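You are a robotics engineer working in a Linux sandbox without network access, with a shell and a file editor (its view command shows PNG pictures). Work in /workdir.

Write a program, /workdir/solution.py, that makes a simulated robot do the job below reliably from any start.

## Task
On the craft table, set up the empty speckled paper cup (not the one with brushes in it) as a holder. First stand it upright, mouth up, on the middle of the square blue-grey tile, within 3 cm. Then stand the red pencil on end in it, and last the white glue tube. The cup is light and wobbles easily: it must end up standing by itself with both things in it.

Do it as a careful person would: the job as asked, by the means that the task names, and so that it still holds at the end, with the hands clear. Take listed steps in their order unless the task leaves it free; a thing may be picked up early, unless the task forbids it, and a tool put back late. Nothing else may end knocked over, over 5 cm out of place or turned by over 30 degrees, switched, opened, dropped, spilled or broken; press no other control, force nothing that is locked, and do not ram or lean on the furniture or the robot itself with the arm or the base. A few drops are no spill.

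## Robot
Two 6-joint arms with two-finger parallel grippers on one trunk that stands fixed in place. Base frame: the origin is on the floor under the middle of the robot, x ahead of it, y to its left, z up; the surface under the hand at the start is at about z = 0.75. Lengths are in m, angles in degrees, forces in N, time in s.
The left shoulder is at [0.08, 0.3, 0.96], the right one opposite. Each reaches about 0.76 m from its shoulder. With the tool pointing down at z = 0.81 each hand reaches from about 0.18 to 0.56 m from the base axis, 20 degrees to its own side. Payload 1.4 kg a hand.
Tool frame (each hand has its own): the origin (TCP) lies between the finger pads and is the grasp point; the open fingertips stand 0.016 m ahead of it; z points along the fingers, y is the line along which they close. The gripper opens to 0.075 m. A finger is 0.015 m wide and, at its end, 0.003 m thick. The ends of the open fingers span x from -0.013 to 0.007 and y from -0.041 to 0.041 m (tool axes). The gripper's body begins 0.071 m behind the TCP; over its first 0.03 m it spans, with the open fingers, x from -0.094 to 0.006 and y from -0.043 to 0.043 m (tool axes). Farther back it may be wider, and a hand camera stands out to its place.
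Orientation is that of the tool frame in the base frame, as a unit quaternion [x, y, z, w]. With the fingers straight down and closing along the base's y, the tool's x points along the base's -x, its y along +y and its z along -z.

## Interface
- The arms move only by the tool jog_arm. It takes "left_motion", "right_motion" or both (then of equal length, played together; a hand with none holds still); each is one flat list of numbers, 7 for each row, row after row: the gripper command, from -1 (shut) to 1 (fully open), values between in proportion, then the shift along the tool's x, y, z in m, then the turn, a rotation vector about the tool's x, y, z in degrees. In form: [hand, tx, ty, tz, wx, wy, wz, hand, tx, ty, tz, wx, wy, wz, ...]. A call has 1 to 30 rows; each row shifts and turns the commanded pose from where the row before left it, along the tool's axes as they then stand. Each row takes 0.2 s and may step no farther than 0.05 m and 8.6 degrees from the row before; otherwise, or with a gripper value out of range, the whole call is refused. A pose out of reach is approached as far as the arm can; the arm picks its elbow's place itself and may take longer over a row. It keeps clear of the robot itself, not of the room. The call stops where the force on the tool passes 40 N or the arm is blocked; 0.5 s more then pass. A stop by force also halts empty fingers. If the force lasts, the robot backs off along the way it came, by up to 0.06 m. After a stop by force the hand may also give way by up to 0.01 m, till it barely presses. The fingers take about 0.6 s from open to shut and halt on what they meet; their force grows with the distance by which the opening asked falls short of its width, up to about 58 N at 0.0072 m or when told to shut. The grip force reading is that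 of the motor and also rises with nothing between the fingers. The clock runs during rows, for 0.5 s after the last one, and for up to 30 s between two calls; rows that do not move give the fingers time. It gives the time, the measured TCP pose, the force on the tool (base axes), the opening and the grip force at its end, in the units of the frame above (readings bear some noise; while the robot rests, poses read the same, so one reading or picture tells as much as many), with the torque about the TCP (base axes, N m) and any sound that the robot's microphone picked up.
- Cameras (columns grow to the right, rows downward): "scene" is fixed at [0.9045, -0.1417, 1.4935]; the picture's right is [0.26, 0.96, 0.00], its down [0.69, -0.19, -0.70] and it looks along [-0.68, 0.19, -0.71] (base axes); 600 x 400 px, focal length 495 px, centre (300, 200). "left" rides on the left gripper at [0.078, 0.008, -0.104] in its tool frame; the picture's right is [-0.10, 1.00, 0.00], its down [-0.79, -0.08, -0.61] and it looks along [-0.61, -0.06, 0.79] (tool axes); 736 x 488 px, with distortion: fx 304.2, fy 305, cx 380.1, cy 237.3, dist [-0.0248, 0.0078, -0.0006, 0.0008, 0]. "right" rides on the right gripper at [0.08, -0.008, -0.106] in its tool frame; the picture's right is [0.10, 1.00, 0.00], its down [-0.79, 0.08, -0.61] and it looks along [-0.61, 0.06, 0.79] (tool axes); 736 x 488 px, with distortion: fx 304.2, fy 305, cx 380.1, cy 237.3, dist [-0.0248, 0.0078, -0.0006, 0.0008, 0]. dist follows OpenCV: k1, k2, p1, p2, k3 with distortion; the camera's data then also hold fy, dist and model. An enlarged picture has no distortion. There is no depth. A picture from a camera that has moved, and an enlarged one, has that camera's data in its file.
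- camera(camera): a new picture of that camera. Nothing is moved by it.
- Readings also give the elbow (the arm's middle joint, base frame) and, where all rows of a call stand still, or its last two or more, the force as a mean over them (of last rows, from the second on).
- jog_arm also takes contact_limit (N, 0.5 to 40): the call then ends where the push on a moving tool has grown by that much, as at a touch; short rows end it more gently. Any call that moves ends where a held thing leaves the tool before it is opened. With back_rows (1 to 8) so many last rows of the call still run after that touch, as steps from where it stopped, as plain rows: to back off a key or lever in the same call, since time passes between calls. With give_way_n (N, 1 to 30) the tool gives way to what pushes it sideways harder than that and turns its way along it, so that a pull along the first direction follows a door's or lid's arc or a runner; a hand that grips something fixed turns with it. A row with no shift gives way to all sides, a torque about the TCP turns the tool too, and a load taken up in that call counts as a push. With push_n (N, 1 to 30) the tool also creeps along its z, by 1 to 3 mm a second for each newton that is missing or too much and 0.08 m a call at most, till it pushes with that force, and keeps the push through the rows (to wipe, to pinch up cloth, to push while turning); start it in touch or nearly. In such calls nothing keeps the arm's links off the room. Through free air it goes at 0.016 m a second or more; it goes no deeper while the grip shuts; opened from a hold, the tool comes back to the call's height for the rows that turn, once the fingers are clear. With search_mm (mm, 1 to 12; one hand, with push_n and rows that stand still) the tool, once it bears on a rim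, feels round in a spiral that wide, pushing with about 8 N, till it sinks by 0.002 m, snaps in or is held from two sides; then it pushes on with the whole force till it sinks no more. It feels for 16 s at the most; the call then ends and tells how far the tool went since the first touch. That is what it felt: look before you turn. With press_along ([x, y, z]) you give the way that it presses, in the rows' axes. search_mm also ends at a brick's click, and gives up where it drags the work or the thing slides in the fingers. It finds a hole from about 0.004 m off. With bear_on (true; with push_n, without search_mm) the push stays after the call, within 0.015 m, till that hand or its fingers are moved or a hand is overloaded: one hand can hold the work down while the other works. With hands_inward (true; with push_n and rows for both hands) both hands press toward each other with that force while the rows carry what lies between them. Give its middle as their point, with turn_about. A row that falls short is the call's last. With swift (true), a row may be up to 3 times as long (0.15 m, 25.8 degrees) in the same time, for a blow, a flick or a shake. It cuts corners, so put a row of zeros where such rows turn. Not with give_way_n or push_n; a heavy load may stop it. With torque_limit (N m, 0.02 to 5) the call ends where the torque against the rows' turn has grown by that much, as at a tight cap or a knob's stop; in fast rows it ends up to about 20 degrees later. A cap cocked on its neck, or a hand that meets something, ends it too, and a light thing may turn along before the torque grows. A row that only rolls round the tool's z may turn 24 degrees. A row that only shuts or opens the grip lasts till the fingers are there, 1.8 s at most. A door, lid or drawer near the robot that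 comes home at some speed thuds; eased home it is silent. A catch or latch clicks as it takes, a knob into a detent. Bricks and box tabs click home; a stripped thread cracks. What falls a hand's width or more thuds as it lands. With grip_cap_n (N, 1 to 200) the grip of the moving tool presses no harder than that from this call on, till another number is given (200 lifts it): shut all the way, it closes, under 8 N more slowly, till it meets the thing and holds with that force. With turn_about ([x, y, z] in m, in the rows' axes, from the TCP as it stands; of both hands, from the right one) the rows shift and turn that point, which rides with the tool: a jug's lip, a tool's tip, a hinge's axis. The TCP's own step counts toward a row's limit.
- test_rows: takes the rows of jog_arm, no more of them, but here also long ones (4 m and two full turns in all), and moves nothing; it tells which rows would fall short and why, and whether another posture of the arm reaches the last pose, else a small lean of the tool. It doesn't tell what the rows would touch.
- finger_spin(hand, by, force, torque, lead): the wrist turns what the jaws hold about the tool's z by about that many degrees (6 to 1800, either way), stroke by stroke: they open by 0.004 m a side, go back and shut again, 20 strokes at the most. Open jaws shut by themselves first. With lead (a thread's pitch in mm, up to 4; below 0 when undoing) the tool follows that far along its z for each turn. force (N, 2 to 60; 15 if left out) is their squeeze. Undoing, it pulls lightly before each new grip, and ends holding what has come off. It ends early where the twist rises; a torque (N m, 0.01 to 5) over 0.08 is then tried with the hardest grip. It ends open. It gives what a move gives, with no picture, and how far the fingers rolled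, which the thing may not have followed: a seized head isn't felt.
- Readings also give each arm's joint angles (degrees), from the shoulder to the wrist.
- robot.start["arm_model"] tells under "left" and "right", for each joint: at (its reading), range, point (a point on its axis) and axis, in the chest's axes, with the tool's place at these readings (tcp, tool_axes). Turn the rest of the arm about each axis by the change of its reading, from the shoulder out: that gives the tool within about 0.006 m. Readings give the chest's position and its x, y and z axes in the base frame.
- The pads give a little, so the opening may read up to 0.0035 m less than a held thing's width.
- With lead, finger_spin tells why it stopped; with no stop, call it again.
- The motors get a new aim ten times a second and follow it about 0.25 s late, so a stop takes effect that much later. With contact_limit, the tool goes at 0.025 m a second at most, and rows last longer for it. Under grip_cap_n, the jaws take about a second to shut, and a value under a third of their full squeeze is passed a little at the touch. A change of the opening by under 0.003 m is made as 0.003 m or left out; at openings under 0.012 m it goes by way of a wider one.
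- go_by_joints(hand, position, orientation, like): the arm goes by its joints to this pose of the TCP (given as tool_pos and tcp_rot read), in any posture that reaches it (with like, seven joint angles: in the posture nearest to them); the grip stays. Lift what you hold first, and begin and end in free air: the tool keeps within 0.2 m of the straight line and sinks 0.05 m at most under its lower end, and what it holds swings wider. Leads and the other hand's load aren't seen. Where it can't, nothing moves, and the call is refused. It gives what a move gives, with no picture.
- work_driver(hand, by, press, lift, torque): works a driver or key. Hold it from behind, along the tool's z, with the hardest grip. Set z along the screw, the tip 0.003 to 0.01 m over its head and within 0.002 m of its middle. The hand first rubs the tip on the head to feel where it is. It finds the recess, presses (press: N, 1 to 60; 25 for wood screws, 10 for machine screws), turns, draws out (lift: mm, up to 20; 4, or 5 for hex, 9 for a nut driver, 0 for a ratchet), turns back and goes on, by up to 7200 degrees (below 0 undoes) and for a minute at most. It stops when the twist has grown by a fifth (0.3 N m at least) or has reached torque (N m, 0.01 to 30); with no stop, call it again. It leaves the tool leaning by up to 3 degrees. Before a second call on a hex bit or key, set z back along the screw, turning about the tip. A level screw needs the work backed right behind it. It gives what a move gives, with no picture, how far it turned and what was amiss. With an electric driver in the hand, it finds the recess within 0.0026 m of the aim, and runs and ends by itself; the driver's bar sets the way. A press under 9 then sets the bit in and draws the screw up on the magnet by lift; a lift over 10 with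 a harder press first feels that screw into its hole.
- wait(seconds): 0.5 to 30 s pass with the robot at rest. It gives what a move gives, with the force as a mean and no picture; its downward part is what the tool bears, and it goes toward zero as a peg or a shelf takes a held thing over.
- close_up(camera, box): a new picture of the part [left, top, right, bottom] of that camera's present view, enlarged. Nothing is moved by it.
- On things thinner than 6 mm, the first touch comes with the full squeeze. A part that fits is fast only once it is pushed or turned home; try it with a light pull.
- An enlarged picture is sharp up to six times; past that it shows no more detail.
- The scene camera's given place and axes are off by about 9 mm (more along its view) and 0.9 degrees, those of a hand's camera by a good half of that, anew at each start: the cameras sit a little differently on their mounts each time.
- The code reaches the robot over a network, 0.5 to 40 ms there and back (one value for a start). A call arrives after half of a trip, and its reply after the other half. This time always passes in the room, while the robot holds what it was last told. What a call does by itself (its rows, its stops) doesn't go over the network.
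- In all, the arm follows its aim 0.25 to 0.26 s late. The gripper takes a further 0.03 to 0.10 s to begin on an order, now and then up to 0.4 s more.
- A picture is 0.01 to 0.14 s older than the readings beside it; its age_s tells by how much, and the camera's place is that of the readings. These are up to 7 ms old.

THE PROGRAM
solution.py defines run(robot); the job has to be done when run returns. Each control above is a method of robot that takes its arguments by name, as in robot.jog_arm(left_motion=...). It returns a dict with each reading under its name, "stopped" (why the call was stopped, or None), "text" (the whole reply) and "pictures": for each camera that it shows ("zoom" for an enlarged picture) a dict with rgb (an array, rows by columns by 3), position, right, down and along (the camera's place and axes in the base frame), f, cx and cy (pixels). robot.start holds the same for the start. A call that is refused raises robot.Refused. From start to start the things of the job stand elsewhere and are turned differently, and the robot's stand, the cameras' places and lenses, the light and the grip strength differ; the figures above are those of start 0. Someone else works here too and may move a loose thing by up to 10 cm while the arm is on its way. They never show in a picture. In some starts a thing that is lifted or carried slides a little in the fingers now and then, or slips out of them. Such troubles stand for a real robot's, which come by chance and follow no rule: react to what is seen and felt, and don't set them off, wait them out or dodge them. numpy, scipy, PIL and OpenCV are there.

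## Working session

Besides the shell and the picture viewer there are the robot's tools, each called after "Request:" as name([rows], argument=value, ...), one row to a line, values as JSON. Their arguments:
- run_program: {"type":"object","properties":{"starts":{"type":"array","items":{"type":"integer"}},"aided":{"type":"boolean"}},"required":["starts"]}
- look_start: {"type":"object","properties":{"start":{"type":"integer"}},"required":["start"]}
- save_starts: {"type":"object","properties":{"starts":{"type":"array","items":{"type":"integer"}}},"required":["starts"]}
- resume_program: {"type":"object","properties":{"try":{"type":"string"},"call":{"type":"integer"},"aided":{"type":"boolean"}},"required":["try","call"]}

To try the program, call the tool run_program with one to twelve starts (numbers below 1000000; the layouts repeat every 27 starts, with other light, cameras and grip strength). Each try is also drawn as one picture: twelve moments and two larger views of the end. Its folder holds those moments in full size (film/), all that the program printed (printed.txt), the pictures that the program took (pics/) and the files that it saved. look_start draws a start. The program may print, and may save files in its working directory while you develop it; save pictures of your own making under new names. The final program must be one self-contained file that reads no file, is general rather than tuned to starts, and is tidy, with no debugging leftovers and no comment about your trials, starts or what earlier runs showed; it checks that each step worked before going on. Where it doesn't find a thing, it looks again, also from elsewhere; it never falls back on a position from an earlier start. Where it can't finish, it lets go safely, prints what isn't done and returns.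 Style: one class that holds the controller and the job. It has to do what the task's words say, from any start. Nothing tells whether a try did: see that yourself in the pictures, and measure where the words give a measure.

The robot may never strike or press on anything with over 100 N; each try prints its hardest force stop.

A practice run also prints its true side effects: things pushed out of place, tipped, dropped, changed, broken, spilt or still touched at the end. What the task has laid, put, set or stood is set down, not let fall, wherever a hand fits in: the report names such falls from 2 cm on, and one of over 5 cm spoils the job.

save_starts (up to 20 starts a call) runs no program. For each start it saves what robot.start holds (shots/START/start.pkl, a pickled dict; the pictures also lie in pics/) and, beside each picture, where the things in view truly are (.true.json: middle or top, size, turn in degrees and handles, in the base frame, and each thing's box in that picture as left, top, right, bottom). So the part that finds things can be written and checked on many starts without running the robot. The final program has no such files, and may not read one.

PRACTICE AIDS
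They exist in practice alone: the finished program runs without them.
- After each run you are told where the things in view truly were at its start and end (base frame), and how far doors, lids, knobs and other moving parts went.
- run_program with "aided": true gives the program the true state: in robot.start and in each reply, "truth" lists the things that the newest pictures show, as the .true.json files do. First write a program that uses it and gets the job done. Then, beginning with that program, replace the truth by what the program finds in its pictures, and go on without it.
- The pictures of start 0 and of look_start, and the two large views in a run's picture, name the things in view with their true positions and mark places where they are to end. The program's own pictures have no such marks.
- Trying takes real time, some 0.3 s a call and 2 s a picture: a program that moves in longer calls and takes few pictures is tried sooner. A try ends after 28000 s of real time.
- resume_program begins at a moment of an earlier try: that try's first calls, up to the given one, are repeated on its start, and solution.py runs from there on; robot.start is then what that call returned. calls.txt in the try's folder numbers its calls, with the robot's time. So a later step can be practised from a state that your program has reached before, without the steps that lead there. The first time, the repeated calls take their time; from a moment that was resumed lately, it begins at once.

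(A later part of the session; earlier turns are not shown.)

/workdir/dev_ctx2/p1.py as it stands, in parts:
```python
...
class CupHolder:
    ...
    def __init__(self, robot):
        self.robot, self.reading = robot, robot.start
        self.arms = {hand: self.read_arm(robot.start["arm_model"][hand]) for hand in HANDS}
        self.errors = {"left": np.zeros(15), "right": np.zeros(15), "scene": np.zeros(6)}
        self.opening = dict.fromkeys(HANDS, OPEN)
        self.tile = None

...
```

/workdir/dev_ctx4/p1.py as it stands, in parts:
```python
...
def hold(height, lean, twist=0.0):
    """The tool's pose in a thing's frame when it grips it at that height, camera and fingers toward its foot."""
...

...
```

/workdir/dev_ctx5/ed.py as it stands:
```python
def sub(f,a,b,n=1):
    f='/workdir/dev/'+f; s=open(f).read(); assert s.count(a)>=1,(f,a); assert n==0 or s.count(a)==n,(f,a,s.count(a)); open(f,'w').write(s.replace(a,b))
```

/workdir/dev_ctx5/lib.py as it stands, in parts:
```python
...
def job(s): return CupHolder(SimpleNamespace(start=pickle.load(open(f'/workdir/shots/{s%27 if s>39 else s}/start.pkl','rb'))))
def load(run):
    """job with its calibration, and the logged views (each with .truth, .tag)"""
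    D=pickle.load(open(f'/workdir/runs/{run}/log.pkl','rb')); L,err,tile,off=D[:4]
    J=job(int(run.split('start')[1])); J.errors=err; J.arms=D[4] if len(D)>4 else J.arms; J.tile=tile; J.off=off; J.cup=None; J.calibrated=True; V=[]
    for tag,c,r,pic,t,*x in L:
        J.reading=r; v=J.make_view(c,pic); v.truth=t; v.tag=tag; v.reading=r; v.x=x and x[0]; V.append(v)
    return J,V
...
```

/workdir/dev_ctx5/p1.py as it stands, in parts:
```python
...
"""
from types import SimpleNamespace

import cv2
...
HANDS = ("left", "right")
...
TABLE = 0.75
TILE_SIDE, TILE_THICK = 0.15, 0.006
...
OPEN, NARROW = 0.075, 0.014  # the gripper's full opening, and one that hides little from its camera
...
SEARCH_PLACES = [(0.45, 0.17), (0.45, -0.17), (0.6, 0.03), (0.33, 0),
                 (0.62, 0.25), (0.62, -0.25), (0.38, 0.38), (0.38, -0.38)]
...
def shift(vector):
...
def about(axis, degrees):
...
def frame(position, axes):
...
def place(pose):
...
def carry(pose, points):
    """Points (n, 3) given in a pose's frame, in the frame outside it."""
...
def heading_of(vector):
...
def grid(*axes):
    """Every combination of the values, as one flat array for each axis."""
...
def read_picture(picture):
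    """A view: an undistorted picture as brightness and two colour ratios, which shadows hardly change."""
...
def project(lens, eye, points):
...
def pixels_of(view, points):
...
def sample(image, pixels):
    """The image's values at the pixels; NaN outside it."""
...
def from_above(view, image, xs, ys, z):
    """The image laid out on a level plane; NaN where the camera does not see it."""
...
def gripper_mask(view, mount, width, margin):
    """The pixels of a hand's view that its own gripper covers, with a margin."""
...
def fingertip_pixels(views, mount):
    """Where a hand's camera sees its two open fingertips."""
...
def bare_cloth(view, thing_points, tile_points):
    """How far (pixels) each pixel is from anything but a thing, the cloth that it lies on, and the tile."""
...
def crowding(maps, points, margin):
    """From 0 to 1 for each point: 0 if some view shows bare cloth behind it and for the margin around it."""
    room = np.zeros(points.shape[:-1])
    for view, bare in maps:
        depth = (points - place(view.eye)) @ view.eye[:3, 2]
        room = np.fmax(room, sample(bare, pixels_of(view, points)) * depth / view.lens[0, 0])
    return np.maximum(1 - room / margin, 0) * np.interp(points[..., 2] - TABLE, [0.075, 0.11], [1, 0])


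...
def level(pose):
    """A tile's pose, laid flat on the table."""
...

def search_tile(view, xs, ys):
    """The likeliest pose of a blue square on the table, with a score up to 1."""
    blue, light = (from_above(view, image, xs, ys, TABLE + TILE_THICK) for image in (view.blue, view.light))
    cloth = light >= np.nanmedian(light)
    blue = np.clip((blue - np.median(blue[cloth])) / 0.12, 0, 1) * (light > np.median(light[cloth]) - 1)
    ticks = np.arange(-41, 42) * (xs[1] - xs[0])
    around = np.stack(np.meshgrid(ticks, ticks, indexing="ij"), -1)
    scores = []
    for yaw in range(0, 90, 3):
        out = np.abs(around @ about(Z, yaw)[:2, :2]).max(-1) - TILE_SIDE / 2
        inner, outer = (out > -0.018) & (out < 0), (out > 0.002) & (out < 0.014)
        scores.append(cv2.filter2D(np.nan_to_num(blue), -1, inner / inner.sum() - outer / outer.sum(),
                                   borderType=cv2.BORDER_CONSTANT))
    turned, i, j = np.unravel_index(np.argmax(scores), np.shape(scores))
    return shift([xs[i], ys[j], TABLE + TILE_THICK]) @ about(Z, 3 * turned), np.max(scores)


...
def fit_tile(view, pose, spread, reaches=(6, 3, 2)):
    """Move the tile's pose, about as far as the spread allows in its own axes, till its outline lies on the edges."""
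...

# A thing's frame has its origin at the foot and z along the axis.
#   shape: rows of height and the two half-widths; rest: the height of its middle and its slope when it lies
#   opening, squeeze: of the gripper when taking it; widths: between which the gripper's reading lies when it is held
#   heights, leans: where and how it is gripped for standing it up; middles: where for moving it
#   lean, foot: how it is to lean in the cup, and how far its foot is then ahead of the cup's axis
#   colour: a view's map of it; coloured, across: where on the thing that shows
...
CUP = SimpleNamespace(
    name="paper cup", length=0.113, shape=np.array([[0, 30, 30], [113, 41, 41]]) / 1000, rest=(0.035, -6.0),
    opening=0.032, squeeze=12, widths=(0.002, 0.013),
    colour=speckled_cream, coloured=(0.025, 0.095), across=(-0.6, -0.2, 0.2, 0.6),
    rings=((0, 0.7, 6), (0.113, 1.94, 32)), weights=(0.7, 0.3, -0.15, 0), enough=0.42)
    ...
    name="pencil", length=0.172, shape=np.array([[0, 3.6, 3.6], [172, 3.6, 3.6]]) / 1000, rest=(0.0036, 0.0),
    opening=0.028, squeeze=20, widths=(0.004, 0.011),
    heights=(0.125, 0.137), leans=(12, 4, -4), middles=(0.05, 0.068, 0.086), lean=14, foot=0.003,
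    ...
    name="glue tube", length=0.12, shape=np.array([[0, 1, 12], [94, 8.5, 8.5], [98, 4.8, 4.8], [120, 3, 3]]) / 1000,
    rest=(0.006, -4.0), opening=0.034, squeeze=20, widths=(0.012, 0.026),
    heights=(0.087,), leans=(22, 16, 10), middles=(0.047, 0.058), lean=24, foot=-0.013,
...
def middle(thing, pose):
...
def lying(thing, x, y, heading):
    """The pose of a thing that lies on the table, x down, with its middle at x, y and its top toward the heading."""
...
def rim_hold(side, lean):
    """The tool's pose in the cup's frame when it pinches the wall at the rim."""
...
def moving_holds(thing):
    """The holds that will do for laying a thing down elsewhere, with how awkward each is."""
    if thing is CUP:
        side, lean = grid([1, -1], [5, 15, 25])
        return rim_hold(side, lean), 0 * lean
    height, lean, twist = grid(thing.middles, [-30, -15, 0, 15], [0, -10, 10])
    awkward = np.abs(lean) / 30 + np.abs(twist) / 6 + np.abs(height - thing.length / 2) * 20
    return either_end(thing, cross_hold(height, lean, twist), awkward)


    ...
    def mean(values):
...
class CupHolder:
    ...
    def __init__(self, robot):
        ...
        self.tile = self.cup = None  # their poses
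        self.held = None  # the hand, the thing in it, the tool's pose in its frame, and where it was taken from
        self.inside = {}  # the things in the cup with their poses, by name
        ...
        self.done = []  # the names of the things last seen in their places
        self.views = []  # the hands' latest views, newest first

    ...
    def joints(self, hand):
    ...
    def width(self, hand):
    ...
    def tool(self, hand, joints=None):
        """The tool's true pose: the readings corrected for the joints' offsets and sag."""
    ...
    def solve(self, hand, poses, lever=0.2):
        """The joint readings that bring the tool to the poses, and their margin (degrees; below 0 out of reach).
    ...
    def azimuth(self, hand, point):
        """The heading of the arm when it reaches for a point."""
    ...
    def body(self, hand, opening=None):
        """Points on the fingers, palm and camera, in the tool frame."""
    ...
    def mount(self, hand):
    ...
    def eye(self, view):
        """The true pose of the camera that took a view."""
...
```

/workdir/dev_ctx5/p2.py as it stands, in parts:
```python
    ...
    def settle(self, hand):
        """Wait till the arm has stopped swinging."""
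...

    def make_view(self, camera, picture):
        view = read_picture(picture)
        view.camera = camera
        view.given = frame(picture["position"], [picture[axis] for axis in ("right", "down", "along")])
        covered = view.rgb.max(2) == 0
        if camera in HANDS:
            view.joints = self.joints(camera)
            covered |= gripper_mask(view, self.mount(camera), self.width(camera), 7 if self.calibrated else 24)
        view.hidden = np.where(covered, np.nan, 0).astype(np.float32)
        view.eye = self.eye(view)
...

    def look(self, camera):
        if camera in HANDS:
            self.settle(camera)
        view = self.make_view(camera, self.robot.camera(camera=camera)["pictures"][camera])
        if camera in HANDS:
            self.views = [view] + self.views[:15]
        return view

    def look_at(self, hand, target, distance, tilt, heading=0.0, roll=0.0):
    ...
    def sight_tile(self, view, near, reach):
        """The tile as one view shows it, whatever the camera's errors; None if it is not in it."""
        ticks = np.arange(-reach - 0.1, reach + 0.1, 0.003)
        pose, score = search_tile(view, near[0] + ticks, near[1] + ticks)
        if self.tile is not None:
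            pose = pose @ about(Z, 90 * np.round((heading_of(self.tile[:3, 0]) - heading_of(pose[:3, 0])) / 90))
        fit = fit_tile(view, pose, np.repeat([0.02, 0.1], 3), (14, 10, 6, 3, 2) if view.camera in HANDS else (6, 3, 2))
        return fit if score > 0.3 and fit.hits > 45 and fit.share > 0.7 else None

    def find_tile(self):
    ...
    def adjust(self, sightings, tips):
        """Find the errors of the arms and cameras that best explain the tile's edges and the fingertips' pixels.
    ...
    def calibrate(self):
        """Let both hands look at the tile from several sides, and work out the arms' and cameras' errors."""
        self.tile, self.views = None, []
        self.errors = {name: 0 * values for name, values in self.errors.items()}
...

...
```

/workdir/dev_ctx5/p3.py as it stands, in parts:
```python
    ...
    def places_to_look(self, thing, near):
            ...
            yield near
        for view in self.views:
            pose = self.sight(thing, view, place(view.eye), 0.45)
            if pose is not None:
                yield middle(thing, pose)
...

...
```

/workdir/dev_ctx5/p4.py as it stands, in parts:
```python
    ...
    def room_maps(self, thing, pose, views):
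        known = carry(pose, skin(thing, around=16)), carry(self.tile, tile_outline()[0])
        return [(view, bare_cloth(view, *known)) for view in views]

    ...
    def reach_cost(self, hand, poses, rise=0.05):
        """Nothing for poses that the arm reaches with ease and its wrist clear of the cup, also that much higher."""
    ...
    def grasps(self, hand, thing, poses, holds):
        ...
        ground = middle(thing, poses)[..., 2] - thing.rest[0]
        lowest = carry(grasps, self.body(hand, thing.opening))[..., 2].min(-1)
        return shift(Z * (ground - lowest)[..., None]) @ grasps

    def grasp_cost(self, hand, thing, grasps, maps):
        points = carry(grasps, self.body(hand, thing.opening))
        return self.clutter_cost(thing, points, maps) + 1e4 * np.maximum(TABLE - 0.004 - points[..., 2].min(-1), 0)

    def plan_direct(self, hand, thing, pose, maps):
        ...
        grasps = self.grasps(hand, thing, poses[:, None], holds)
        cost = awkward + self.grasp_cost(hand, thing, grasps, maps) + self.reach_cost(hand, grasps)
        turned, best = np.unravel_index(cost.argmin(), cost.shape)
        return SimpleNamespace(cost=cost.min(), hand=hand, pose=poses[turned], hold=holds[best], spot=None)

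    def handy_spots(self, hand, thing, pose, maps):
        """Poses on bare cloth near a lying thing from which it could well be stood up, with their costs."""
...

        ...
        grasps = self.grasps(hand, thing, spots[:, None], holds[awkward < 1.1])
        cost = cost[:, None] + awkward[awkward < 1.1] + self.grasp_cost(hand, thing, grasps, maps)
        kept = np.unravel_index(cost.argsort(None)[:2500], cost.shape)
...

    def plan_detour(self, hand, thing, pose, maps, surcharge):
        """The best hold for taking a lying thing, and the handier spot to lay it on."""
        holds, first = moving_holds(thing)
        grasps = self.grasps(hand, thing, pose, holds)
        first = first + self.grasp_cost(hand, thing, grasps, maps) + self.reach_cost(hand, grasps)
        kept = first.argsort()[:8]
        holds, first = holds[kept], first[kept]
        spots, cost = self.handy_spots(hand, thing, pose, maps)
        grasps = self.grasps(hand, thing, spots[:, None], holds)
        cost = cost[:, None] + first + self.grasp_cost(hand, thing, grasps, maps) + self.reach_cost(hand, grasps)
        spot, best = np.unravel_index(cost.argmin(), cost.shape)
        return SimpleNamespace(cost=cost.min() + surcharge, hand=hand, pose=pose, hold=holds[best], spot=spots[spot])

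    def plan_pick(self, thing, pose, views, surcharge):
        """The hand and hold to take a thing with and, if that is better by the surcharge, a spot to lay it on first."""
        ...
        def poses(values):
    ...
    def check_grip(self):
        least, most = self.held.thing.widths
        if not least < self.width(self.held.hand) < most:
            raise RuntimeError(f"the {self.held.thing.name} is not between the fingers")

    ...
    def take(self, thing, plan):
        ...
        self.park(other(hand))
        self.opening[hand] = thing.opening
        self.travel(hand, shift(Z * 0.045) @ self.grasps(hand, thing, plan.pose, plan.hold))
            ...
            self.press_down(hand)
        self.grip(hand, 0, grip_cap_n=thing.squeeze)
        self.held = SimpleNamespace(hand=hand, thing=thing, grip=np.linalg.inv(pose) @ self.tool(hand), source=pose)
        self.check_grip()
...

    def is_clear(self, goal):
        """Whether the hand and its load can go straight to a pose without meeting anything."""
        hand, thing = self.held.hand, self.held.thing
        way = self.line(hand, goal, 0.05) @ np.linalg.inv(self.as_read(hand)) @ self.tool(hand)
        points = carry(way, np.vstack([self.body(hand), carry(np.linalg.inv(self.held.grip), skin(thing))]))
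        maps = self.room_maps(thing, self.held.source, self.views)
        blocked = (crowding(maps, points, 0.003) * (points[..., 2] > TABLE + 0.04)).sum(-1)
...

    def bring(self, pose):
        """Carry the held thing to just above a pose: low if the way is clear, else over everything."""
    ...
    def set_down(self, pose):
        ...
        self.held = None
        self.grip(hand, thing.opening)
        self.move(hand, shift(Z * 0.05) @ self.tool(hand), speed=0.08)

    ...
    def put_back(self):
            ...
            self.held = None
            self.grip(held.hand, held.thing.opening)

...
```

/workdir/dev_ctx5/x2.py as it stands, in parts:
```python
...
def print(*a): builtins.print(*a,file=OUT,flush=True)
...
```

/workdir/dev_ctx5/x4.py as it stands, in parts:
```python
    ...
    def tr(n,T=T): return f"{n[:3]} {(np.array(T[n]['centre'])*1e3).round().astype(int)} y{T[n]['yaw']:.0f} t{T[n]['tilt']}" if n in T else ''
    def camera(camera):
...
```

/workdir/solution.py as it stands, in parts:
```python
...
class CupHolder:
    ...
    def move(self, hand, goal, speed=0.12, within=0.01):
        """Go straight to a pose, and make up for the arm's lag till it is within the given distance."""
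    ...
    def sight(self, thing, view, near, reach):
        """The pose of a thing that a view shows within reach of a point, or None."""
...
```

View /workdir/dev/m0.png

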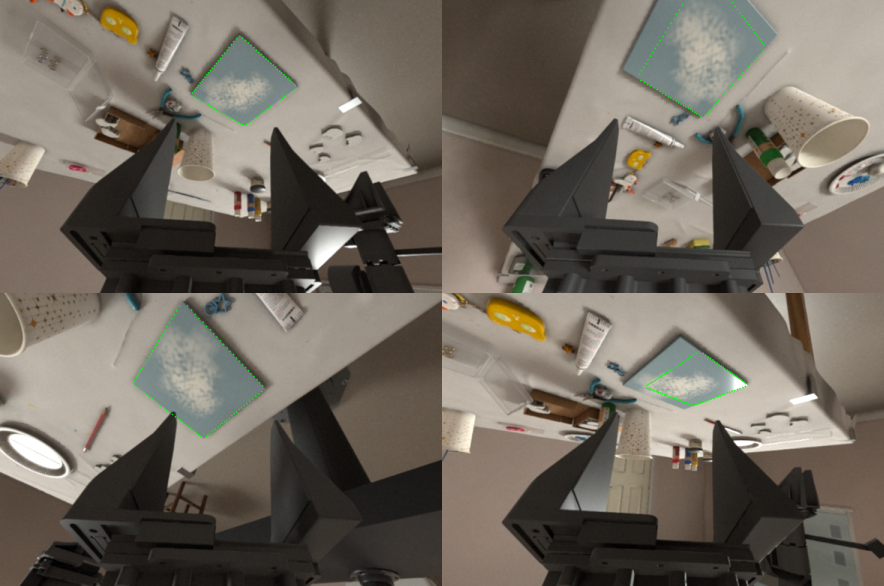

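```bash
cd /workdir; cat > /tmp/e.py <<'E'
import sys; sys.path.insert(0,'/workdir/dev')
from ed import sub
# tile search at several heights
sub('p1.py','''def search_tile(view, xs, ys):
    """The likeliest pose of a blue square on the table, with a score up to 1."""
    blue, light = (from_above(view, image, xs, ys, TABLE + TILE_THICK) for image in (view.blue, view.light))''',
'''def search_tile(view, xs, ys, z):
    """The likeliest pose of a blue square at that height, with a score up to 1."""
    blue, light = (from_above(view, image, xs, ys, z) for image in (view.blue, view.light))''')
sub('p1.py','return shift([xs[i], ys[j], TABLE + TILE_THICK]) @','return shift([xs[i], ys[j], z]) @')
sub('p2.py','''        pose, score = search_tile(view, near[0] + ticks, near[1] + ticks)
        if self.tile is not None:
            pose = pose @ about(Z, 90 * np.round((heading_of(self.tile[:3, 0]) - heading_of(pose[:3, 0])) / 90))
        fit = fit_tile(view, pose, np.repeat([0.02, 0.1], 3), (14, 10, 6, 3, 2) if view.camera in HANDS else (6, 3, 2))
        return fit if score > 0.3 and fit.hits > 45 and fit.share > 0.7 else None
''','''        rises, reaches = ((0, 0.025, -0.025), (14, 10, 6, 3, 2)) if view.camera in HANDS else ((0,), (6, 3, 2))
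        fits = []
        for rise in rises:
            pose, score = search_tile(view, near[0] + ticks, near[1] + ticks, TABLE + TILE_THICK + rise)
            if self.tile is not None:
                pose = pose @ about(Z, 90 * np.round((heading_of(self.tile[:3, 0]) - heading_of(pose[:3, 0])) / 90))
            fit = fit_tile(view, pose, np.repeat([0.02, 0.1], 3), reaches)
            if score > 0.3 and fit.hits > 45 and fit.share > 0.7:
                fits.append(fit)
        return max(fits, key=lambda fit: fit.hits, default=None)
''')
# raw pictures instead of views
sub('p1.py',"self.views = []  # the hands' latest views, newest first","self.shots = []  # the hands' latest pictures, newest first")
sub('p2.py','''    def make_view(self, camera, picture):
        view = read_picture(picture)
        view.camera = camera
        view.given = frame(picture["position"], [picture[axis] for axis in ("right", "down", "along")])
        covered = view.rgb.max(2) == 0
        if camera in HANDS:
            view.joints = self.joints(camera)
            covered |= gripper_mask(view, self.mount(camera), self.width(camera), 7 if self.calibrated else 24)
''','''    def make_view(self, camera, picture, joints=None, width=None):
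        """The view for a picture; for a hand's camera, give the joints' and the gripper's readings as well."""
        view = read_picture(picture)
        view.camera, view.joints = camera, joints
        view.given = frame(picture["position"], [picture[axis] for axis in ("right", "down", "along")])
        covered = view.rgb.max(2) == 0
        if camera in HANDS:
            covered |= gripper_mask(view, self.mount(camera), width, 7 if self.calibrated else 24)
''')
sub('p2.py','''    def look(self, camera):
        if camera in HANDS:
            self.settle(camera)
        view = self.make_view(camera, self.robot.camera(camera=camera)["pictures"][camera])
        if camera in HANDS:
            self.views = [view] + self.views[:15]
        return view
''','''    def latest_views(self):
        return (self.make_view(*shot) for shot in self.shots)

    def look(self, camera):
        if camera not in HANDS:
            return self.make_view(camera, self.robot.camera(camera=camera)["pictures"][camera])
        self.settle(camera)
        shot = camera, self.robot.camera(camera=camera)["pictures"][camera], self.joints(camera), self.width(camera)
        self.shots = [shot] + self.shots[:15]
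        return self.make_view(*shot)
''')
sub('p2.py',"self.tile, self.views = None, []","self.tile = None")
sub('p2.py','''        for view in self.views:
            view.eye = self.eye(view)
''','')
sub('p3.py','for view in self.views:','for view in self.latest_views():')
sub('p4.py','self.held.source, self.views)','self.held.source, self.latest_views())')
sub('p4.py','return [(view, bare_cloth(view, *known)) for view in views]','return [(view.lens, view.eye, bare_cloth(view, *known)) for view in views]')
sub('p1.py','''    for view, bare in maps:
        depth = (points - place(view.eye)) @ view.eye[:3, 2]
        room = np.fmax(room, sample(bare, pixels_of(view, points)) * depth / view.lens[0, 0])''','''    for lens, eye, bare in maps:
        depth = (points - place(eye)) @ eye[:3, 2]
        room = np.fmax(room, sample(bare, project(lens, eye, points)) * depth / lens[0, 0])''')
sub('lib.py','v=J.make_view(c,pic);','v=mk(J,c,pic);')
sub('lib.py','def load(run):','def mk(J,c,pic): return J.make_view(c,pic,*((J.joints(c),J.width(c)) if c in HANDS else ()))\ndef load(run):')
E
python /tmp/e.py; grep -n "self.views" dev/p*.py; cat > dev/t43.py <<'E'
from lib import *
tot=np.zeros(3,int)
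for run in sorted(glob.glob('/workdir/runs/0[12]*/log.pkl')):
    name=run.split('/')[3]
    if name[:3] not in('016','017','022','023'): continue
    D=pickle.load(open(run,'rb')); 
    if len(D)<4: continue
    J=job(int(name.split('start')[1])); 
    if len(D)>4: J.arms=D[4]
    out=[];S=[];tips={};vs={'left':[],'right':[]}
    cal=[l for l in D[0] if l[0]=='cal']
    for tag,c,r,pic,*_ in cal[:9]:
        J.reading=r; v=mk(J,c,pic)
        if c=='scene':
            if J.tile is None: f=J.sight_tile(v,np.mean(SEARCH_PLACES,0),.3); J.tile=level(f.pose); S.append(f.edges)
            continue
        t=time.time(); f=J.sight_tile(v,place(J.tile),.08); t=time.time()-t
        out.append(f'{f.hits}/{f.share:.1f}' if f else '----'); vs[c].append(v)
        if f: S.append(f.edges)
    for h in HANDS:
        if vs[h]: tips[h]=vs[h][0].lens,fingertip_pixels(vs[h],J.mount(h))
    fit=J.adjust(S,tips)
    print(name,*out,f'{t:.1f}s fit {fit:.2f}',((place(J.tile)-place(D[2]))*1e3)[:2],flush=True)
E
python dev/t43.py
```

```text
016_start57 84/1.0 79/1.0 89/0.9 89/1.0 73/1.0 73/0.9 84/1.0 77/1.0 0.2s fit 0.54 [ 1.1 -0.1]
016_start58 91/1.0 81/1.0 84/1.0 95/1.0 81/1.0 86/1.0 79/1.0 73/0.8 0.2s fit 0.69 [0.1 0. ]
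016_start62 96/1.0 83/1.0 85/1.0 94/1.0 90/1.0 87/1.0 72/0.8 89/0.9 0.2s fit 0.86 [-0. -0.]
016_start67 90/1.0 80/0.9 86/1.0 91/1.0 96/1.0 85/1.0 93/1.0 96/1.0 0.2s fit 0.67 [-0.1 -0.6]
016_start71 95/1.0 78/1.0 92/1.0 93/1.0 77/1.0 85/1.0 79/1.0 81/1.0 0.2s fit 0.75 [ 0.  -0.1]
016_start80 96/1.0 79/1.0 82/1.0 96/1.0 73/1.0 79/1.0 81/1.0 73/1.0 0.2s fit 0.48 [-0. -0.]
017_start118 93/1.0 85/1.0 78/1.0 93/1.0 90/1.0 80/1.0 67/1.0 94/1.0 0.2s fit 0.43 [0. 0.]
017_start119 92/1.0 85/1.0 79/1.0 96/1.0 95/1.0 88/1.0 79/1.0 93/1.0 0.2s fit 0.64 [-0. -0.]
017_start120 85/1.0 78/1.0 90/1.0 89/1.0 79/1.0 79/1.0 87/1.0 79/0.9 0.2s fit 0.73 [-0.  0.]
017_start122 96/1.0 78/0.9 76/0.9 96/1.0 89/1.0 88/1.0 77/1.0 92/1.0 0.2s fit 0.58 [ 0. -0.]
017_start123 92/1.0 79/1.0 82/1.0 91/0.9 95/1.0 82/0.9 84/1.0 96/1.0 0.2s fit 0.74 [-1.1  2.2]
017_start126 93/1.0 90/1.0 74/1.0 94/1.0 94/1.0 77/0.9 81/1.0 95/1.0 0.2s fit 0.48 [-0.  0.]
017_start127 93/1.0 80/1.0 71/1.0 91/1.0 95/1.0 80/1.0 71/1.0 0.2s fit 0.94 [3.4 0.2]
017_start128 82/1.0 80/0.9 73/1.0 83/1.0 96/1.0 81/1.0 90/1.0 89/0.9 0.2s fit 0.42 [-0.1  0.2]
017_start129 76/1.0 80/1.0 78/1.0 78/1.0 94/1.0 71/0.9 79/1.0 92/1.0 0.2s fit 0.81 [-0.  0.]
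017_start131 84/1.0 86/1.0 79/1.0 87/1.0 91/1.0 79/1.0 89/1.0 88/0.9 0.2s fit 0.72 [-0. -0.]
022_start0 79/0.9 82/1.0 73/1.0 71/0.8 86/1.0 84/1.0 85/1.0 92/1.0 0.2s fit 0.95 [ 8.3 -2.9]
022_start1 83/1.0 76/1.0 87/1.0 85/1.0 75/1.0 78/1.0 84/1.0 68/0.9 0.2s fit 0.80 [0.6 0.3]
022_start2 95/1.0 85/1.0 80/1.0 96/1.0 88/1.0 85/1.0 82/1.0 90/1.0 0.2s fit 0.94 [0. 0.]
023_start216 84/1.0 89/1.0 84/1.0 90/1.0 75/1.0 76/0.9 81/1.0 74/1.0 0.2s fit 0.63 [-0. -0.]
023_start217 84/1.0 75/0.9 84/1.0 86/1.0 75/1.0 86/1.0 76/1.0 73/0.9 0.2s fit 0.47 [-0.  0.]
023_start219 88/0.9 83/1.0 86/1.0 92/1.0 79/1.0 75/0.9 82/1.0 81/1.0 0.2s fit 0.53 [-0.1  1.2]
023_start222 95/1.0 83/1.0 83/1.0 96/1.0 91/1.0 85/1.0 92/1.0 89/0.9 0.2s fit 0.67 [-0. -0.]
023_start223 89/1.0 84/1.0 85/1.0 93/1.0 92/1.0 81/1.0 77/0.9 93/1.0 0.2s fit 0.57 [-0.  0.]
023_start225 86/1.0 87/1.0 76/1.0 88/1.0 94/1.0 89/1.0 73/1.0 88/0.9 0.2s fit 0.42 [ 0. -0.]
023_start235 95/1.0 68/1.0 82/1.0 92/1.0 93/1.0 71/1.0 84/1.0 0.2s fit 0.96 [-2.6 -0.9]
```

```bash
cd /workdir; cat > /tmp/e.py <<'E'
import sys; sys.path.insert(0,'/workdir/dev')
from ed import sub
sub('p1.py','from types import SimpleNamespace\n','from collections import namedtuple\nfrom types import SimpleNamespace\n')
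sub('p1.py','''# A thing's frame has''','''# The gripper's opening and squeeze for taking a thing, and between which widths it reads while it holds the thing.
Jaws = namedtuple("Jaws", "opening squeeze least most")

# A thing's frame has''')
sub('p1.py',"#   opening, squeeze: of the gripper when taking it; widths: between which the gripper's reading lies when it is held\n","")
sub('p1.py',"#   heights, leans: where and how it is gripped for standing it up; middles: where for moving it\n",
 "#   jaws, heights, leans: how and where it is gripped for standing it up; moving_jaws, middles: for moving it\n")
sub('p1.py',"opening=0.032, squeeze=12, widths=(0.002, 0.013),","jaws=Jaws(0.032, 12, 0.002, 0.013), moving_jaws=Jaws(OPEN, 6, 0.05, 0.072), middles=(0.018,),")
sub('p1.py',"opening=0.028, squeeze=20, widths=(0.004, 0.011),","jaws=Jaws(0.028, 20, 0.004, 0.011), moving_jaws=Jaws(0.028, 20, 0.004, 0.011),")
sub('p1.py',"opening=0.034, squeeze=20, widths=(0.012, 0.026),","jaws=Jaws(0.034, 20, 0.012, 0.026), moving_jaws=Jaws(0.034, 20, 0.012, 0.026),")
sub('p1.py','''        side, lean = grid([1, -1], [5, 15, 25])
        return rim_hold(side, lean), 0 * lean
''','''        height, lean, roll = grid(thing.middles, [-15, 0, 15], [0, 180])
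        return shift(Z * height[:, None]) @ about(Y, 90 + lean) @ about(Z, roll), np.abs(lean) / 30
''')
sub('p4.py','lowest = carry(grasps, self.body(hand, thing.opening))','lowest = carry(grasps, self.body(hand, thing.jaws.opening))')
sub('p4.py','''    def grasp_cost(self, hand, thing, grasps, maps):
        points = carry(grasps, self.body(hand, thing.opening))''','''    def grasp_cost(self, hand, thing, jaws, grasps, maps):
        points = carry(grasps, self.body(hand, jaws.opening))''')
sub('p4.py','cost = awkward + self.grasp_cost(hand, thing, grasps, maps)','cost = awkward + self.grasp_cost(hand, thing, thing.jaws, grasps, maps)')
sub('p4.py','awkward[awkward < 1.1] + self.grasp_cost(hand, thing, grasps, maps)','awkward[awkward < 1.1] + self.grasp_cost(hand, thing, thing.jaws, grasps, maps)')
sub('p4.py','''        return SimpleNamespace(cost=cost.min(), hand=hand, pose=poses[turned], hold=holds[best], spot=None)''',
'''        return Plan(cost.min(), hand, poses[turned], holds[best], thing.jaws, spot=None)''')
sub('p4.py','''        holds, first = moving_holds(thing)
        grasps = self.grasps(hand, thing, pose, holds)
        first = first + self.grasp_cost(hand, thing, grasps, maps) + self.reach_cost(hand, grasps)
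        kept = first.argsort()[:8]
        holds, first = holds[kept], first[kept]
        spots, cost = self.handy_spots(hand, thing, pose, maps)
        grasps = self.grasps(hand, thing, spots[:, None], holds)
        cost = cost[:, None] + first + self.grasp_cost(hand, thing, grasps, maps) + self.reach_cost(hand, grasps)
        spot, best = np.unravel_index(cost.argmin(), cost.shape)
        return SimpleNamespace(cost=cost.min() + surcharge, hand=hand, pose=pose, hold=holds[best], spot=spots[spot])
''','''
        def cost_at(poses, holds):
            grasps = self.grasps(hand, thing, poses, holds)
            return self.grasp_cost(hand, thing, thing.moving_jaws, grasps, maps) + self.reach_cost(hand, grasps)

        holds, awkward = moving_holds(thing)
        first = awkward + cost_at(pose, holds)
        kept = first.argsort()[:8]
        holds, first = holds[kept], first[kept]
        spots, cost = self.handy_spots(hand, thing, pose, maps)
        cost = cost[:, None] + first + cost_at(spots[:, None], holds)
        spot, best = np.unravel_index(cost.argmin(), cost.shape)
        return Plan(cost.min() + surcharge, hand, pose, holds[best], thing.moving_jaws, spots[spot])
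''')
sub('p1.py','''Jaws = namedtuple("Jaws", "opening squeeze least most")
''','''Jaws = namedtuple("Jaws", "opening squeeze least most")
# How to take a thing from its pose; with a spot, it is only laid down there.
Plan = namedtuple("Plan", "cost hand pose hold jaws spot")
''')
sub('p4.py','''        least, most = self.held.thing.widths
        if not least < self.width(self.held.hand) < most:''','''        if not self.held.jaws.least < self.width(self.held.hand) < self.held.jaws.most:''')
sub('p4.py','self.opening[hand] = thing.opening','self.opening[hand] = plan.jaws.opening')
sub('p4.py','''grip_cap_n=thing.squeeze)
        self.held = SimpleNamespace(hand=hand, thing=thing, grip=np.linalg.inv(pose) @ self.tool(hand), source=pose)''',
'''grip_cap_n=plan.jaws.squeeze)
        self.held = SimpleNamespace(hand=hand, thing=thing, jaws=plan.jaws, source=pose,
                                    grip=np.linalg.inv(pose) @ self.tool(hand))''')
sub('p4.py','''        hand, thing = self.held.hand, self.held.thing
        goal = shift(-Z * 0.001)''','''        hand, jaws = self.held.hand, self.held.jaws
        goal = shift(-Z * 0.001)''')
sub('p4.py','self.grip(hand, thing.opening)','self.grip(hand, jaws.opening)')
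sub('p4.py','held.thing.opening','held.jaws.opening')
sub('p1.py',"self.held = None  # the hand, the thing in it, the tool's pose in its frame, and where it was taken from",
 "self.held = None  # the hand, its thing and jaws, where that was taken from, and the tool's pose in its frame")
E
python /tmp/e.py; grep -n "\.opening\b" dev/p*.py | grep -v "self.opening\|jaws.opening"; grep -n "\.widths\|thing.squeeze" dev/p*.py; awk 'length>120' dev/p*.py
cat > dev/t40.py <<'E'
from lib import *
J,V=load('022_start1')
views=V[20:22]
v=views[-1]; J.reading=v.reading
pose=J.sight(CUP,v,np.array([.425,.138,.78]),.1)
for h in range(-180,180,45):
    p=lying(CUP,*middle(CUP,pose)[:2],h); J.cup=p
    real=J.room_maps; maps=J.room_maps(CUP,pose,views)
    J.room_maps=lambda *a:maps
    try:
        pl=J.plan_pick(CUP,p,views,3); print(h,round(pl.cost,1),pl.hand,place(pl.hold)*1e3,pl.hold[:3,2],*((middle(CUP,pl.spot)*1e3,heading_of(pl.spot[:3,2]).round()) if pl.spot is not None else ()))
    except RuntimeError as e: print(h,e)
    J.room_maps=real
E
python dev/t40.py
cat > dev/f1.py <<'E'

def fault(J,T,S,wrap,tr):
    """tip the cup over once, near the tile"""
    real=J.plan_standing; S.first=True
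    def plan():
        if not S.first: return real()
        S.first=False; h=J.held.hand
        k=int(abs(J.tile[0,3]*1e4))%4
        where=shift([0.03,0.06,0])@real()
        J.bring(where)
        c=place(where)+Z*0.05; az=J.azimuth(h,c)
        for i in range(8):
            hd=az+90*k+45*i; axis=np.cross(Z,about(Z,hd)[:3,0]); g=shift(c)@about(axis,36.)@shift(-c)@J.tool(h)
            if J.solve(h,g)[1]>2: break
        J.move(h,g,speed=.1)
        J.held=None; J.grip(h,.05); J.move(h,shift(Z*.06)@J.tool(h)); print('FAULT',round(hd),tr('paper cup'))
        raise RuntimeError('tipped')
    J.plan_standing=plan
E
cat dev/p[0-9].py dev/x4.py dev/f1.py > solution.py
```

```text
-180 5.6 left [ 0.  0. 18.] [ 1.   0.  -0.3] [504.4 157.9 785. ] -120.0
-135 3.3 left [  0.  38. 108.] [ 0.8 -0.1 -0.6]
-90 5.1 left [ 0.  0. 18.] [1. 0. 0.] [464.4 157.9 785. ] -100.0
-45 5.0 left [ 0.  0. 18.] [1. 0. 0.] [464.4 177.9 785. ] -105.0
0 5.4 left [ 0.  0. 18.] [1. 0. 0.] [464.4 177.9 785. ] -100.0
45 4.3 left [  0.  38. 108.] [ 0.8 -0.1 -0.5]
90 2.5 left [  0. -38. 108.] [ 0.8  0.1 -0.6]
135 6.7 left [ 0.  0. 18.] [ 1.   0.  -0.3] [464.4 177.9 785. ] -105.0
```

Request:
run_program(starts=[1,3,9,13], aided=true)

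```text
start 1: the program ran to its end; ended at 602 s after 290 calls; force stops 0; side effects: none; picture: runs/024_start1/film.png
truly, at the start (base frame, m): paper cup middle [0.602, 0.018, 0.806], turned -90.0 degrees; work tile top [0.42, 0.0, 0.756], turned -90.0 degrees; pencil middle [0.391, 0.195, 0.754], turned -174.0 degrees; glue tube middle [0.441, -0.147, 0.756], turned -86.0 degrees; mobile phone middle [0.377, -0.349, 0.755], turned -83.0 degrees; clay cat charm middle [0.46, -0.29, 0.757], turned -90.0 degrees; unpainted heart middle [0.434, 0.3, 0.754], turned -80.0 degrees; unpainted bear middle [0.371, 0.26, 0.754], turned -75.0 degrees; unpainted bear middle [0.351, 0.33, 0.754], turned -110.0 degrees; yellow swivel ring middle [0.455, -0.267, 0.752], turned to -0.0 degrees (shut -100.0, open 100.0); phone side button middle [0.412, -0.384, 0.755], slid to -0.0 (shut 0.0, open 0.001); unpainted heart middle [0.449, 0.366, 0.754], turned -125.0 degrees; bear key charm middle [0.446, -0.217, 0.754], turned -90.0 degrees; acrylic clay roller middle [0.41, 0.443, 0.762], turned -87.0 degrees; clay star bead middle [0.462, -0.166, 0.754], turned -91.0 degrees; case snap tab middle [0.57, -0.202, 0.817], turned to -0.0 degrees (shut 0.0, open 25.0)
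truly, at the end (base frame, m): paper cup middle [0.423, 0.0, 0.812], turned -105.0 degrees; work tile top [0.42, 0.0, 0.756], turned -90.0 degrees; pencil middle [0.448, -0.014, 0.846], turned 145.0 degrees; glue tube middle [0.429, 0.01, 0.814], turned -42.0 degrees; mobile phone middle [0.377, -0.349, 0.755], turned -83.0 degrees; unpainted bear middle [0.351, 0.33, 0.754], turned -110.0 degrees; unpainted bear middle [0.371, 0.26, 0.754], turned -75.0 degrees; unpainted heart middle [0.434, 0.3, 0.754], turned -80.0 degrees; clay cat charm middle [0.46, -0.29, 0.757], turned -90.0 degrees; phone side button middle [0.412, -0.384, 0.755], slid to -0.0 (shut 0.0, open 0.001); yellow swivel ring middle [0.455, -0.267, 0.752], turned to -0.0 degrees (shut -100.0, open 100.0); unpainted heart middle [0.449, 0.366, 0.754], turned -125.0 degrees; bear key charm middle [0.446, -0.217, 0.754], turned -90.0 degrees; acrylic clay roller middle [0.41, 0.443, 0.762], turned -87.0 degrees; clay star bead middle [0.462, -0.166, 0.754], turned -91.0 degrees; case snap tab middle [0.57, -0.202, 0.817], turned to -0.0 degrees (shut 0.0, open 25.0)
truly, parts that move: yellow swivel ring turns from -100 (shut) to 100 (open) degrees: -0 at the start, -0 to -0 on the way, -0 at the end; phone side button slides from 0 (shut) to 1 (open) mm: -0 at the start, -0 to -0 on the way, -0 at the end; case snap tab turns from 0 (shut) to 25 (open) degrees: -0 at the start, -0 to -0 on the way, -0 at the end; blue clasp gate turns from 0 (shut) to 28 (open) degrees: -0 at the start, -0 to -0 on the way, -0 at the end; blue swivel ring turns from 0 (shut) to 360 (open) degrees: -0 at the start, -0 to -0 on the way, -0 at the end; case lid turns from 0 (shut) to 136 (open) degrees: 136.2 at the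 start, 136.2 to 136.2 on the way, 136.2 at the end; pliers handle turns from 0 (shut) to 34 (open) degrees: -0 at the start, -0 to -0 on the way, -0 at the end; box flap turns from 178 (shut) to 0 (open) degrees: -0 at the start, -0 to -0 on the way, -0 at the end

start 3: the program ran to its end; ended at 680 s after 316 calls; force stops 0; side effects: cup tipped; picture: runs/024_start3/film.png
truly, at the start (base frame, m): paper cup middle [0.602, 0.018, 0.806], turned -90.0 degrees; work tile top [0.351, -0.002, 0.756], turned 3.0 degrees; pencil middle [0.543, 0.159, 0.754], turned -159.0 degrees; glue tube middle [0.441, -0.147, 0.756], turned -86.0 degrees; mobile phone middle [0.377, -0.349, 0.755], turned -83.0 degrees; unpainted heart middle [0.434, 0.3, 0.754], turned -80.0 degrees; clay cat charm middle [0.46, -0.29, 0.757], turned -90.0 degrees; unpainted bear middle [0.371, 0.26, 0.754], turned -75.0 degrees; unpainted bear middle [0.351, 0.33, 0.754], turned -110.0 degrees; yellow swivel ring middle [0.455, -0.267, 0.752], turned to -0.0 degrees (shut -100.0, open 100.0); unpainted heart middle [0.449, 0.366, 0.754], turned -125.0 degrees; bear key charm middle [0.446, -0.217, 0.754], turned -90.0 degrees; acrylic clay roller middle [0.41, 0.443, 0.762], turned -87.0 degrees; clay star bead middle [0.462, -0.166, 0.754], turned -91.0 degrees; case snap tab middle [0.57, -0.202, 0.817], turned to -0.0 degrees (shut 0.0, open 25.0); findings case middle [0.566, -0.289, 0.758], turned -15.0 degrees
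truly, at the end (base frame, m): paper cup middle [0.392, -0.034, 0.791], turned 124.0 degrees; work tile top [0.354, -0.041, 0.756], turned -4.0 degrees; pencil middle [0.543, 0.159, 0.754], turned -159.0 degrees; glue tube middle [0.441, -0.147, 0.756], turned -86.0 degrees; unpainted bear middle [0.371, 0.26, 0.754], turned -75.0 degrees; unpainted bear middle [0.351, 0.33, 0.754], turned -110.0 degrees; mobile phone middle [0.377, -0.349, 0.755], turned -83.0 degrees; unpainted heart middle [0.434, 0.3, 0.754], turned -80.0 degrees; clay cat charm middle [0.46, -0.29, 0.757], turned -90.0 degrees; yellow swivel ring middle [0.455, -0.267, 0.752], turned to -0.0 degrees (shut -100.0, open 100.0); unpainted heart middle [0.449, 0.366, 0.754], turned -125.0 degrees; bear key charm middle [0.446, -0.217, 0.754], turned -90.0 degrees; acrylic clay roller middle [0.41, 0.443, 0.762], turned -87.0 degrees; clay star bead middle [0.462, -0.166, 0.754], turned -91.0 degrees; case snap tab middle [0.57, -0.202, 0.817], turned to -0.0 degrees (shut 0.0, open 25.0); glue cap middle [0.492, -0.144, 0.759], turned -86.0 degrees
truly, parts that move: yellow swivel ring turns from -100 (shut) to 100 (open) degrees: -0 at the start, -0 to -0 on the way, -0 at the end; case snap tab turns from 0 (shut) to 25 (open) degrees: -0 at the start, -0 to -0 on the way, -0 at the end; blue clasp gate turns from 0 (shut) to 28 (open) degrees: -0 at the start, -0 to -0 on the way, -0 at the end; blue swivel ring turns from 0 (shut) to 360 (open) degrees: -0 at the start, -0 to -0 on the way, -0 at the end; pliers handle turns from 0 (shut) to 34 (open) degrees: -0 at the start, -0 to -0 on the way, -0 at the end; case lid turns from 0 (shut) to 136 (open) degrees: 136.2 at the start, 136.2 to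 136.2 on the way, 136.2 at the end; box flap turns from 178 (shut) to 0 (open) degrees: -0 at the start, -0 to -0 on the way, -0 at the end; chain link turns from -100 (shut) to 100 (open) degrees: 1.1 at the start, -0 to 1.1 on the way, -0 at the end

start 9: the program ran to its end; ended at 581 s after 277 calls; force stops 0; side effects: none; picture: runs/024_start9/film.png
truly, at the start (base frame, m): paper cup middle [0.602, 0.018, 0.806], turned -90.0 degrees; work tile top [0.37, 0.042, 0.756], turned 175.0 degrees; pencil middle [0.57, 0.206, 0.754], turned -161.0 degrees; glue tube middle [0.441, -0.147, 0.756], turned -86.0 degrees; unpainted heart middle [0.434, 0.3, 0.754], turned -80.0 degrees; mobile phone middle [0.377, -0.349, 0.755], turned -83.0 degrees; unpainted bear middle [0.371, 0.26, 0.754], turned -75.0 degrees; clay cat charm middle [0.46, -0.29, 0.757], turned -90.0 degrees; unpainted bear middle [0.351, 0.33, 0.754], turned -110.0 degrees; yellow swivel ring middle [0.455, -0.267, 0.752], turned to -0.0 degrees (shut -100.0, open 100.0); phone side button middle [0.412, -0.384, 0.755], slid to -0.0 (shut 0.0, open 0.001); unpainted heart middle [0.449, 0.366, 0.754], turned -125.0 degrees; bear key charm middle [0.446, -0.217, 0.754], turned -90.0 degrees; acrylic clay roller middle [0.41, 0.443, 0.762], turned -87.0 degrees; clay star bead middle [0.462, -0.166, 0.754], turned -91.0 degrees; case snap tab middle [0.57, -0.202, 0.817], turned to -0.0 degrees (shut 0.0, open 25.0)
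truly, at the end (base frame, m): paper cup middle [0.376, 0.04, 0.812], turned -110.0 degrees; pencil middle [0.4, 0.026, 0.845], turned -34.0 degrees; glue tube middle [0.379, 0.043, 0.811], turned -57.0 degrees; mobile phone middle [0.377, -0.349, 0.755], turned -83.0 degrees; unpainted bear middle [0.371, 0.26, 0.754], turned -75.0 degrees; clay cat charm middle [0.46, -0.29, 0.757], turned -90.0 degrees; unpainted bear middle [0.351, 0.33, 0.754], turned -110.0 degrees; unpainted heart middle [0.434, 0.3, 0.754], turned -80.0 degrees; yellow swivel ring middle [0.455, -0.267, 0.752], turned to -0.0 degrees (shut -100.0, open 100.0); phone side button middle [0.412, -0.384, 0.755], slid to -0.0 (shut 0.0, open 0.001); bear key charm middle [0.446, -0.217, 0.754], turned -90.0 degrees; unpainted heart middle [0.449, 0.366, 0.754], turned -125.0 degrees; acrylic clay roller middle [0.41, 0.443, 0.762], turned -87.0 degrees; clay star bead middle [0.462, -0.166, 0.754], turned -91.0 degrees; case snap tab middle [0.57, -0.202, 0.817], turned to -0.0 degrees (shut 0.0, open 25.0); glue cap middle [0.4, 0.057, 0.854], turned -57.0 degrees
truly, parts that move: yellow swivel ring turns from -100 (shut) to 100 (open) degrees: -0 at the start, -0 to -0 on the way, -0 at the end; phone side button slides from 0 (shut) to 1 (open) mm: -0 at the start, -0 to -0 on the way, -0 at the end; case snap tab turns from 0 (shut) to 25 (open) degrees: -0 at the start, -0 to -0 on the way, -0 at the end; blue clasp gate turns from 0 (shut) to 28 (open) degrees: -0 at the start, -0 to -0 on the way, -0 at the end; blue swivel ring turns from 0 (shut) to 360 (open) degrees: -0 at the start, -0 to -0 on the way, -0 at the end; case lid turns from 0 (shut) to 136 (open) degrees: 136.2 at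 the start, 136.2 to 136.2 on the way, 136.2 at the end; box flap turns from 178 (shut) to 0 (open) degrees: -0 at the start, -0 to -0 on the way, -0 at the end; pliers handle turns from 0 (shut) to 34 (open) degrees: -0 at the start, -0 to -0 on the way, -0 at the end

start 13: the program ran to its end; ended at 1918 s after 794 calls; force stops 0; side effects: none; picture: runs/024_start13/film.png
truly, at the start (base frame, m): paper cup middle [0.602, -0.032, 0.806], turned -90.0 degrees; work tile top [0.414, -0.004, 0.756], turned 92.0 degrees; pencil middle [0.451, 0.127, 0.754], turned 7.0 degrees; glue tube middle [0.441, -0.197, 0.756], turned -86.0 degrees; unpainted bear middle [0.351, 0.28, 0.754], turned -110.0 degrees; bear key charm middle [0.446, -0.267, 0.754], turned -90.0 degrees; unpainted heart middle [0.449, 0.316, 0.754], turned -125.0 degrees; yellow swivel ring middle [0.455, -0.317, 0.752], turned to -0.0 degrees (shut -100.0, open 100.0); unpainted heart middle [0.434, 0.25, 0.754], turned -80.0 degrees; clay cat charm middle [0.46, -0.34, 0.757], turned -90.0 degrees; acrylic clay roller middle [0.41, 0.393, 0.762], turned -87.0 degrees; unpainted bear middle [0.371, 0.21, 0.754], turned -75.0 degrees; mobile phone middle [0.377, -0.399, 0.755], turned -83.0 degrees; clay star bead middle [0.462, -0.216, 0.754], turned -91.0 degrees; glue cap middle [0.492, -0.194, 0.759], turned -86.0 degrees; case snap tab middle [0.57, -0.252, 0.817], turned to -0.0 degrees (shut 0.0, open 25.0)
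truly, at the end (base frame, m): paper cup middle [0.456, 0.082, 0.812], turned -97.0 degrees; work tile top [0.414, -0.004, 0.756], turned 92.0 degrees; pencil middle [0.451, 0.127, 0.754], turned 7.0 degrees; glue tube middle [0.441, -0.197, 0.756], turned -86.0 degrees; unpainted bear middle [0.351, 0.28, 0.754], turned -110.0 degrees; bear key charm middle [0.446, -0.267, 0.754], turned -90.0 degrees; clay cat charm middle [0.46, -0.34, 0.757], turned -90.0 degrees; yellow swivel ring middle [0.455, -0.317, 0.752], turned to -0.0 degrees (shut -100.0, open 100.0); unpainted heart middle [0.449, 0.316, 0.754], turned -125.0 degrees; unpainted heart middle [0.434, 0.25, 0.754], turned -80.0 degrees; acrylic clay roller middle [0.41, 0.393, 0.762], turned -87.0 degrees; mobile phone middle [0.377, -0.399, 0.755], turned -83.0 degrees; unpainted bear middle [0.371, 0.21, 0.754], turned -75.0 degrees; clay star bead middle [0.462, -0.216, 0.754], turned -91.0 degrees; case snap tab middle [0.57, -0.252, 0.817], turned to -0.0 degrees (shut 0.0, open 25.0); glue cap middle [0.492, -0.194, 0.759], turned -86.0 degrees
truly, parts that move: yellow swivel ring turns from -100 (shut) to 100 (open) degrees: -0 at the start, -0 to -0 on the way, -0 at the end; case snap tab turns from 0 (shut) to 25 (open) degrees: -0 at the start, -0 to -0 on the way, -0 at the end; blue clasp gate turns from 0 (shut) to 28 (open) degrees: -0 at the start, -0 to -0 on the way, -0 at the end; blue swivel ring turns from 0 (shut) to 360 (open) degrees: -0 at the start, -0 to -0 on the way, -0 at the end; case lid turns from 0 (shut) to 136 (open) degrees: 136.2 at the start, 136.2 to 136.2 on the way, 136.2 at the end; box flap turns from 178 (shut) to 0 (open) degrees: -0 at the start, -0 to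 -0 on the way, -0 at the end; pliers handle turns from 0 (shut) to 34 (open) degrees: -0 at the start, -0 to -0 on the way, -0 at the end; phone side button slides from 0 (shut) to 1 (open) mm: -0 at the start, -0 to -0 on the way, -0 at the end
```

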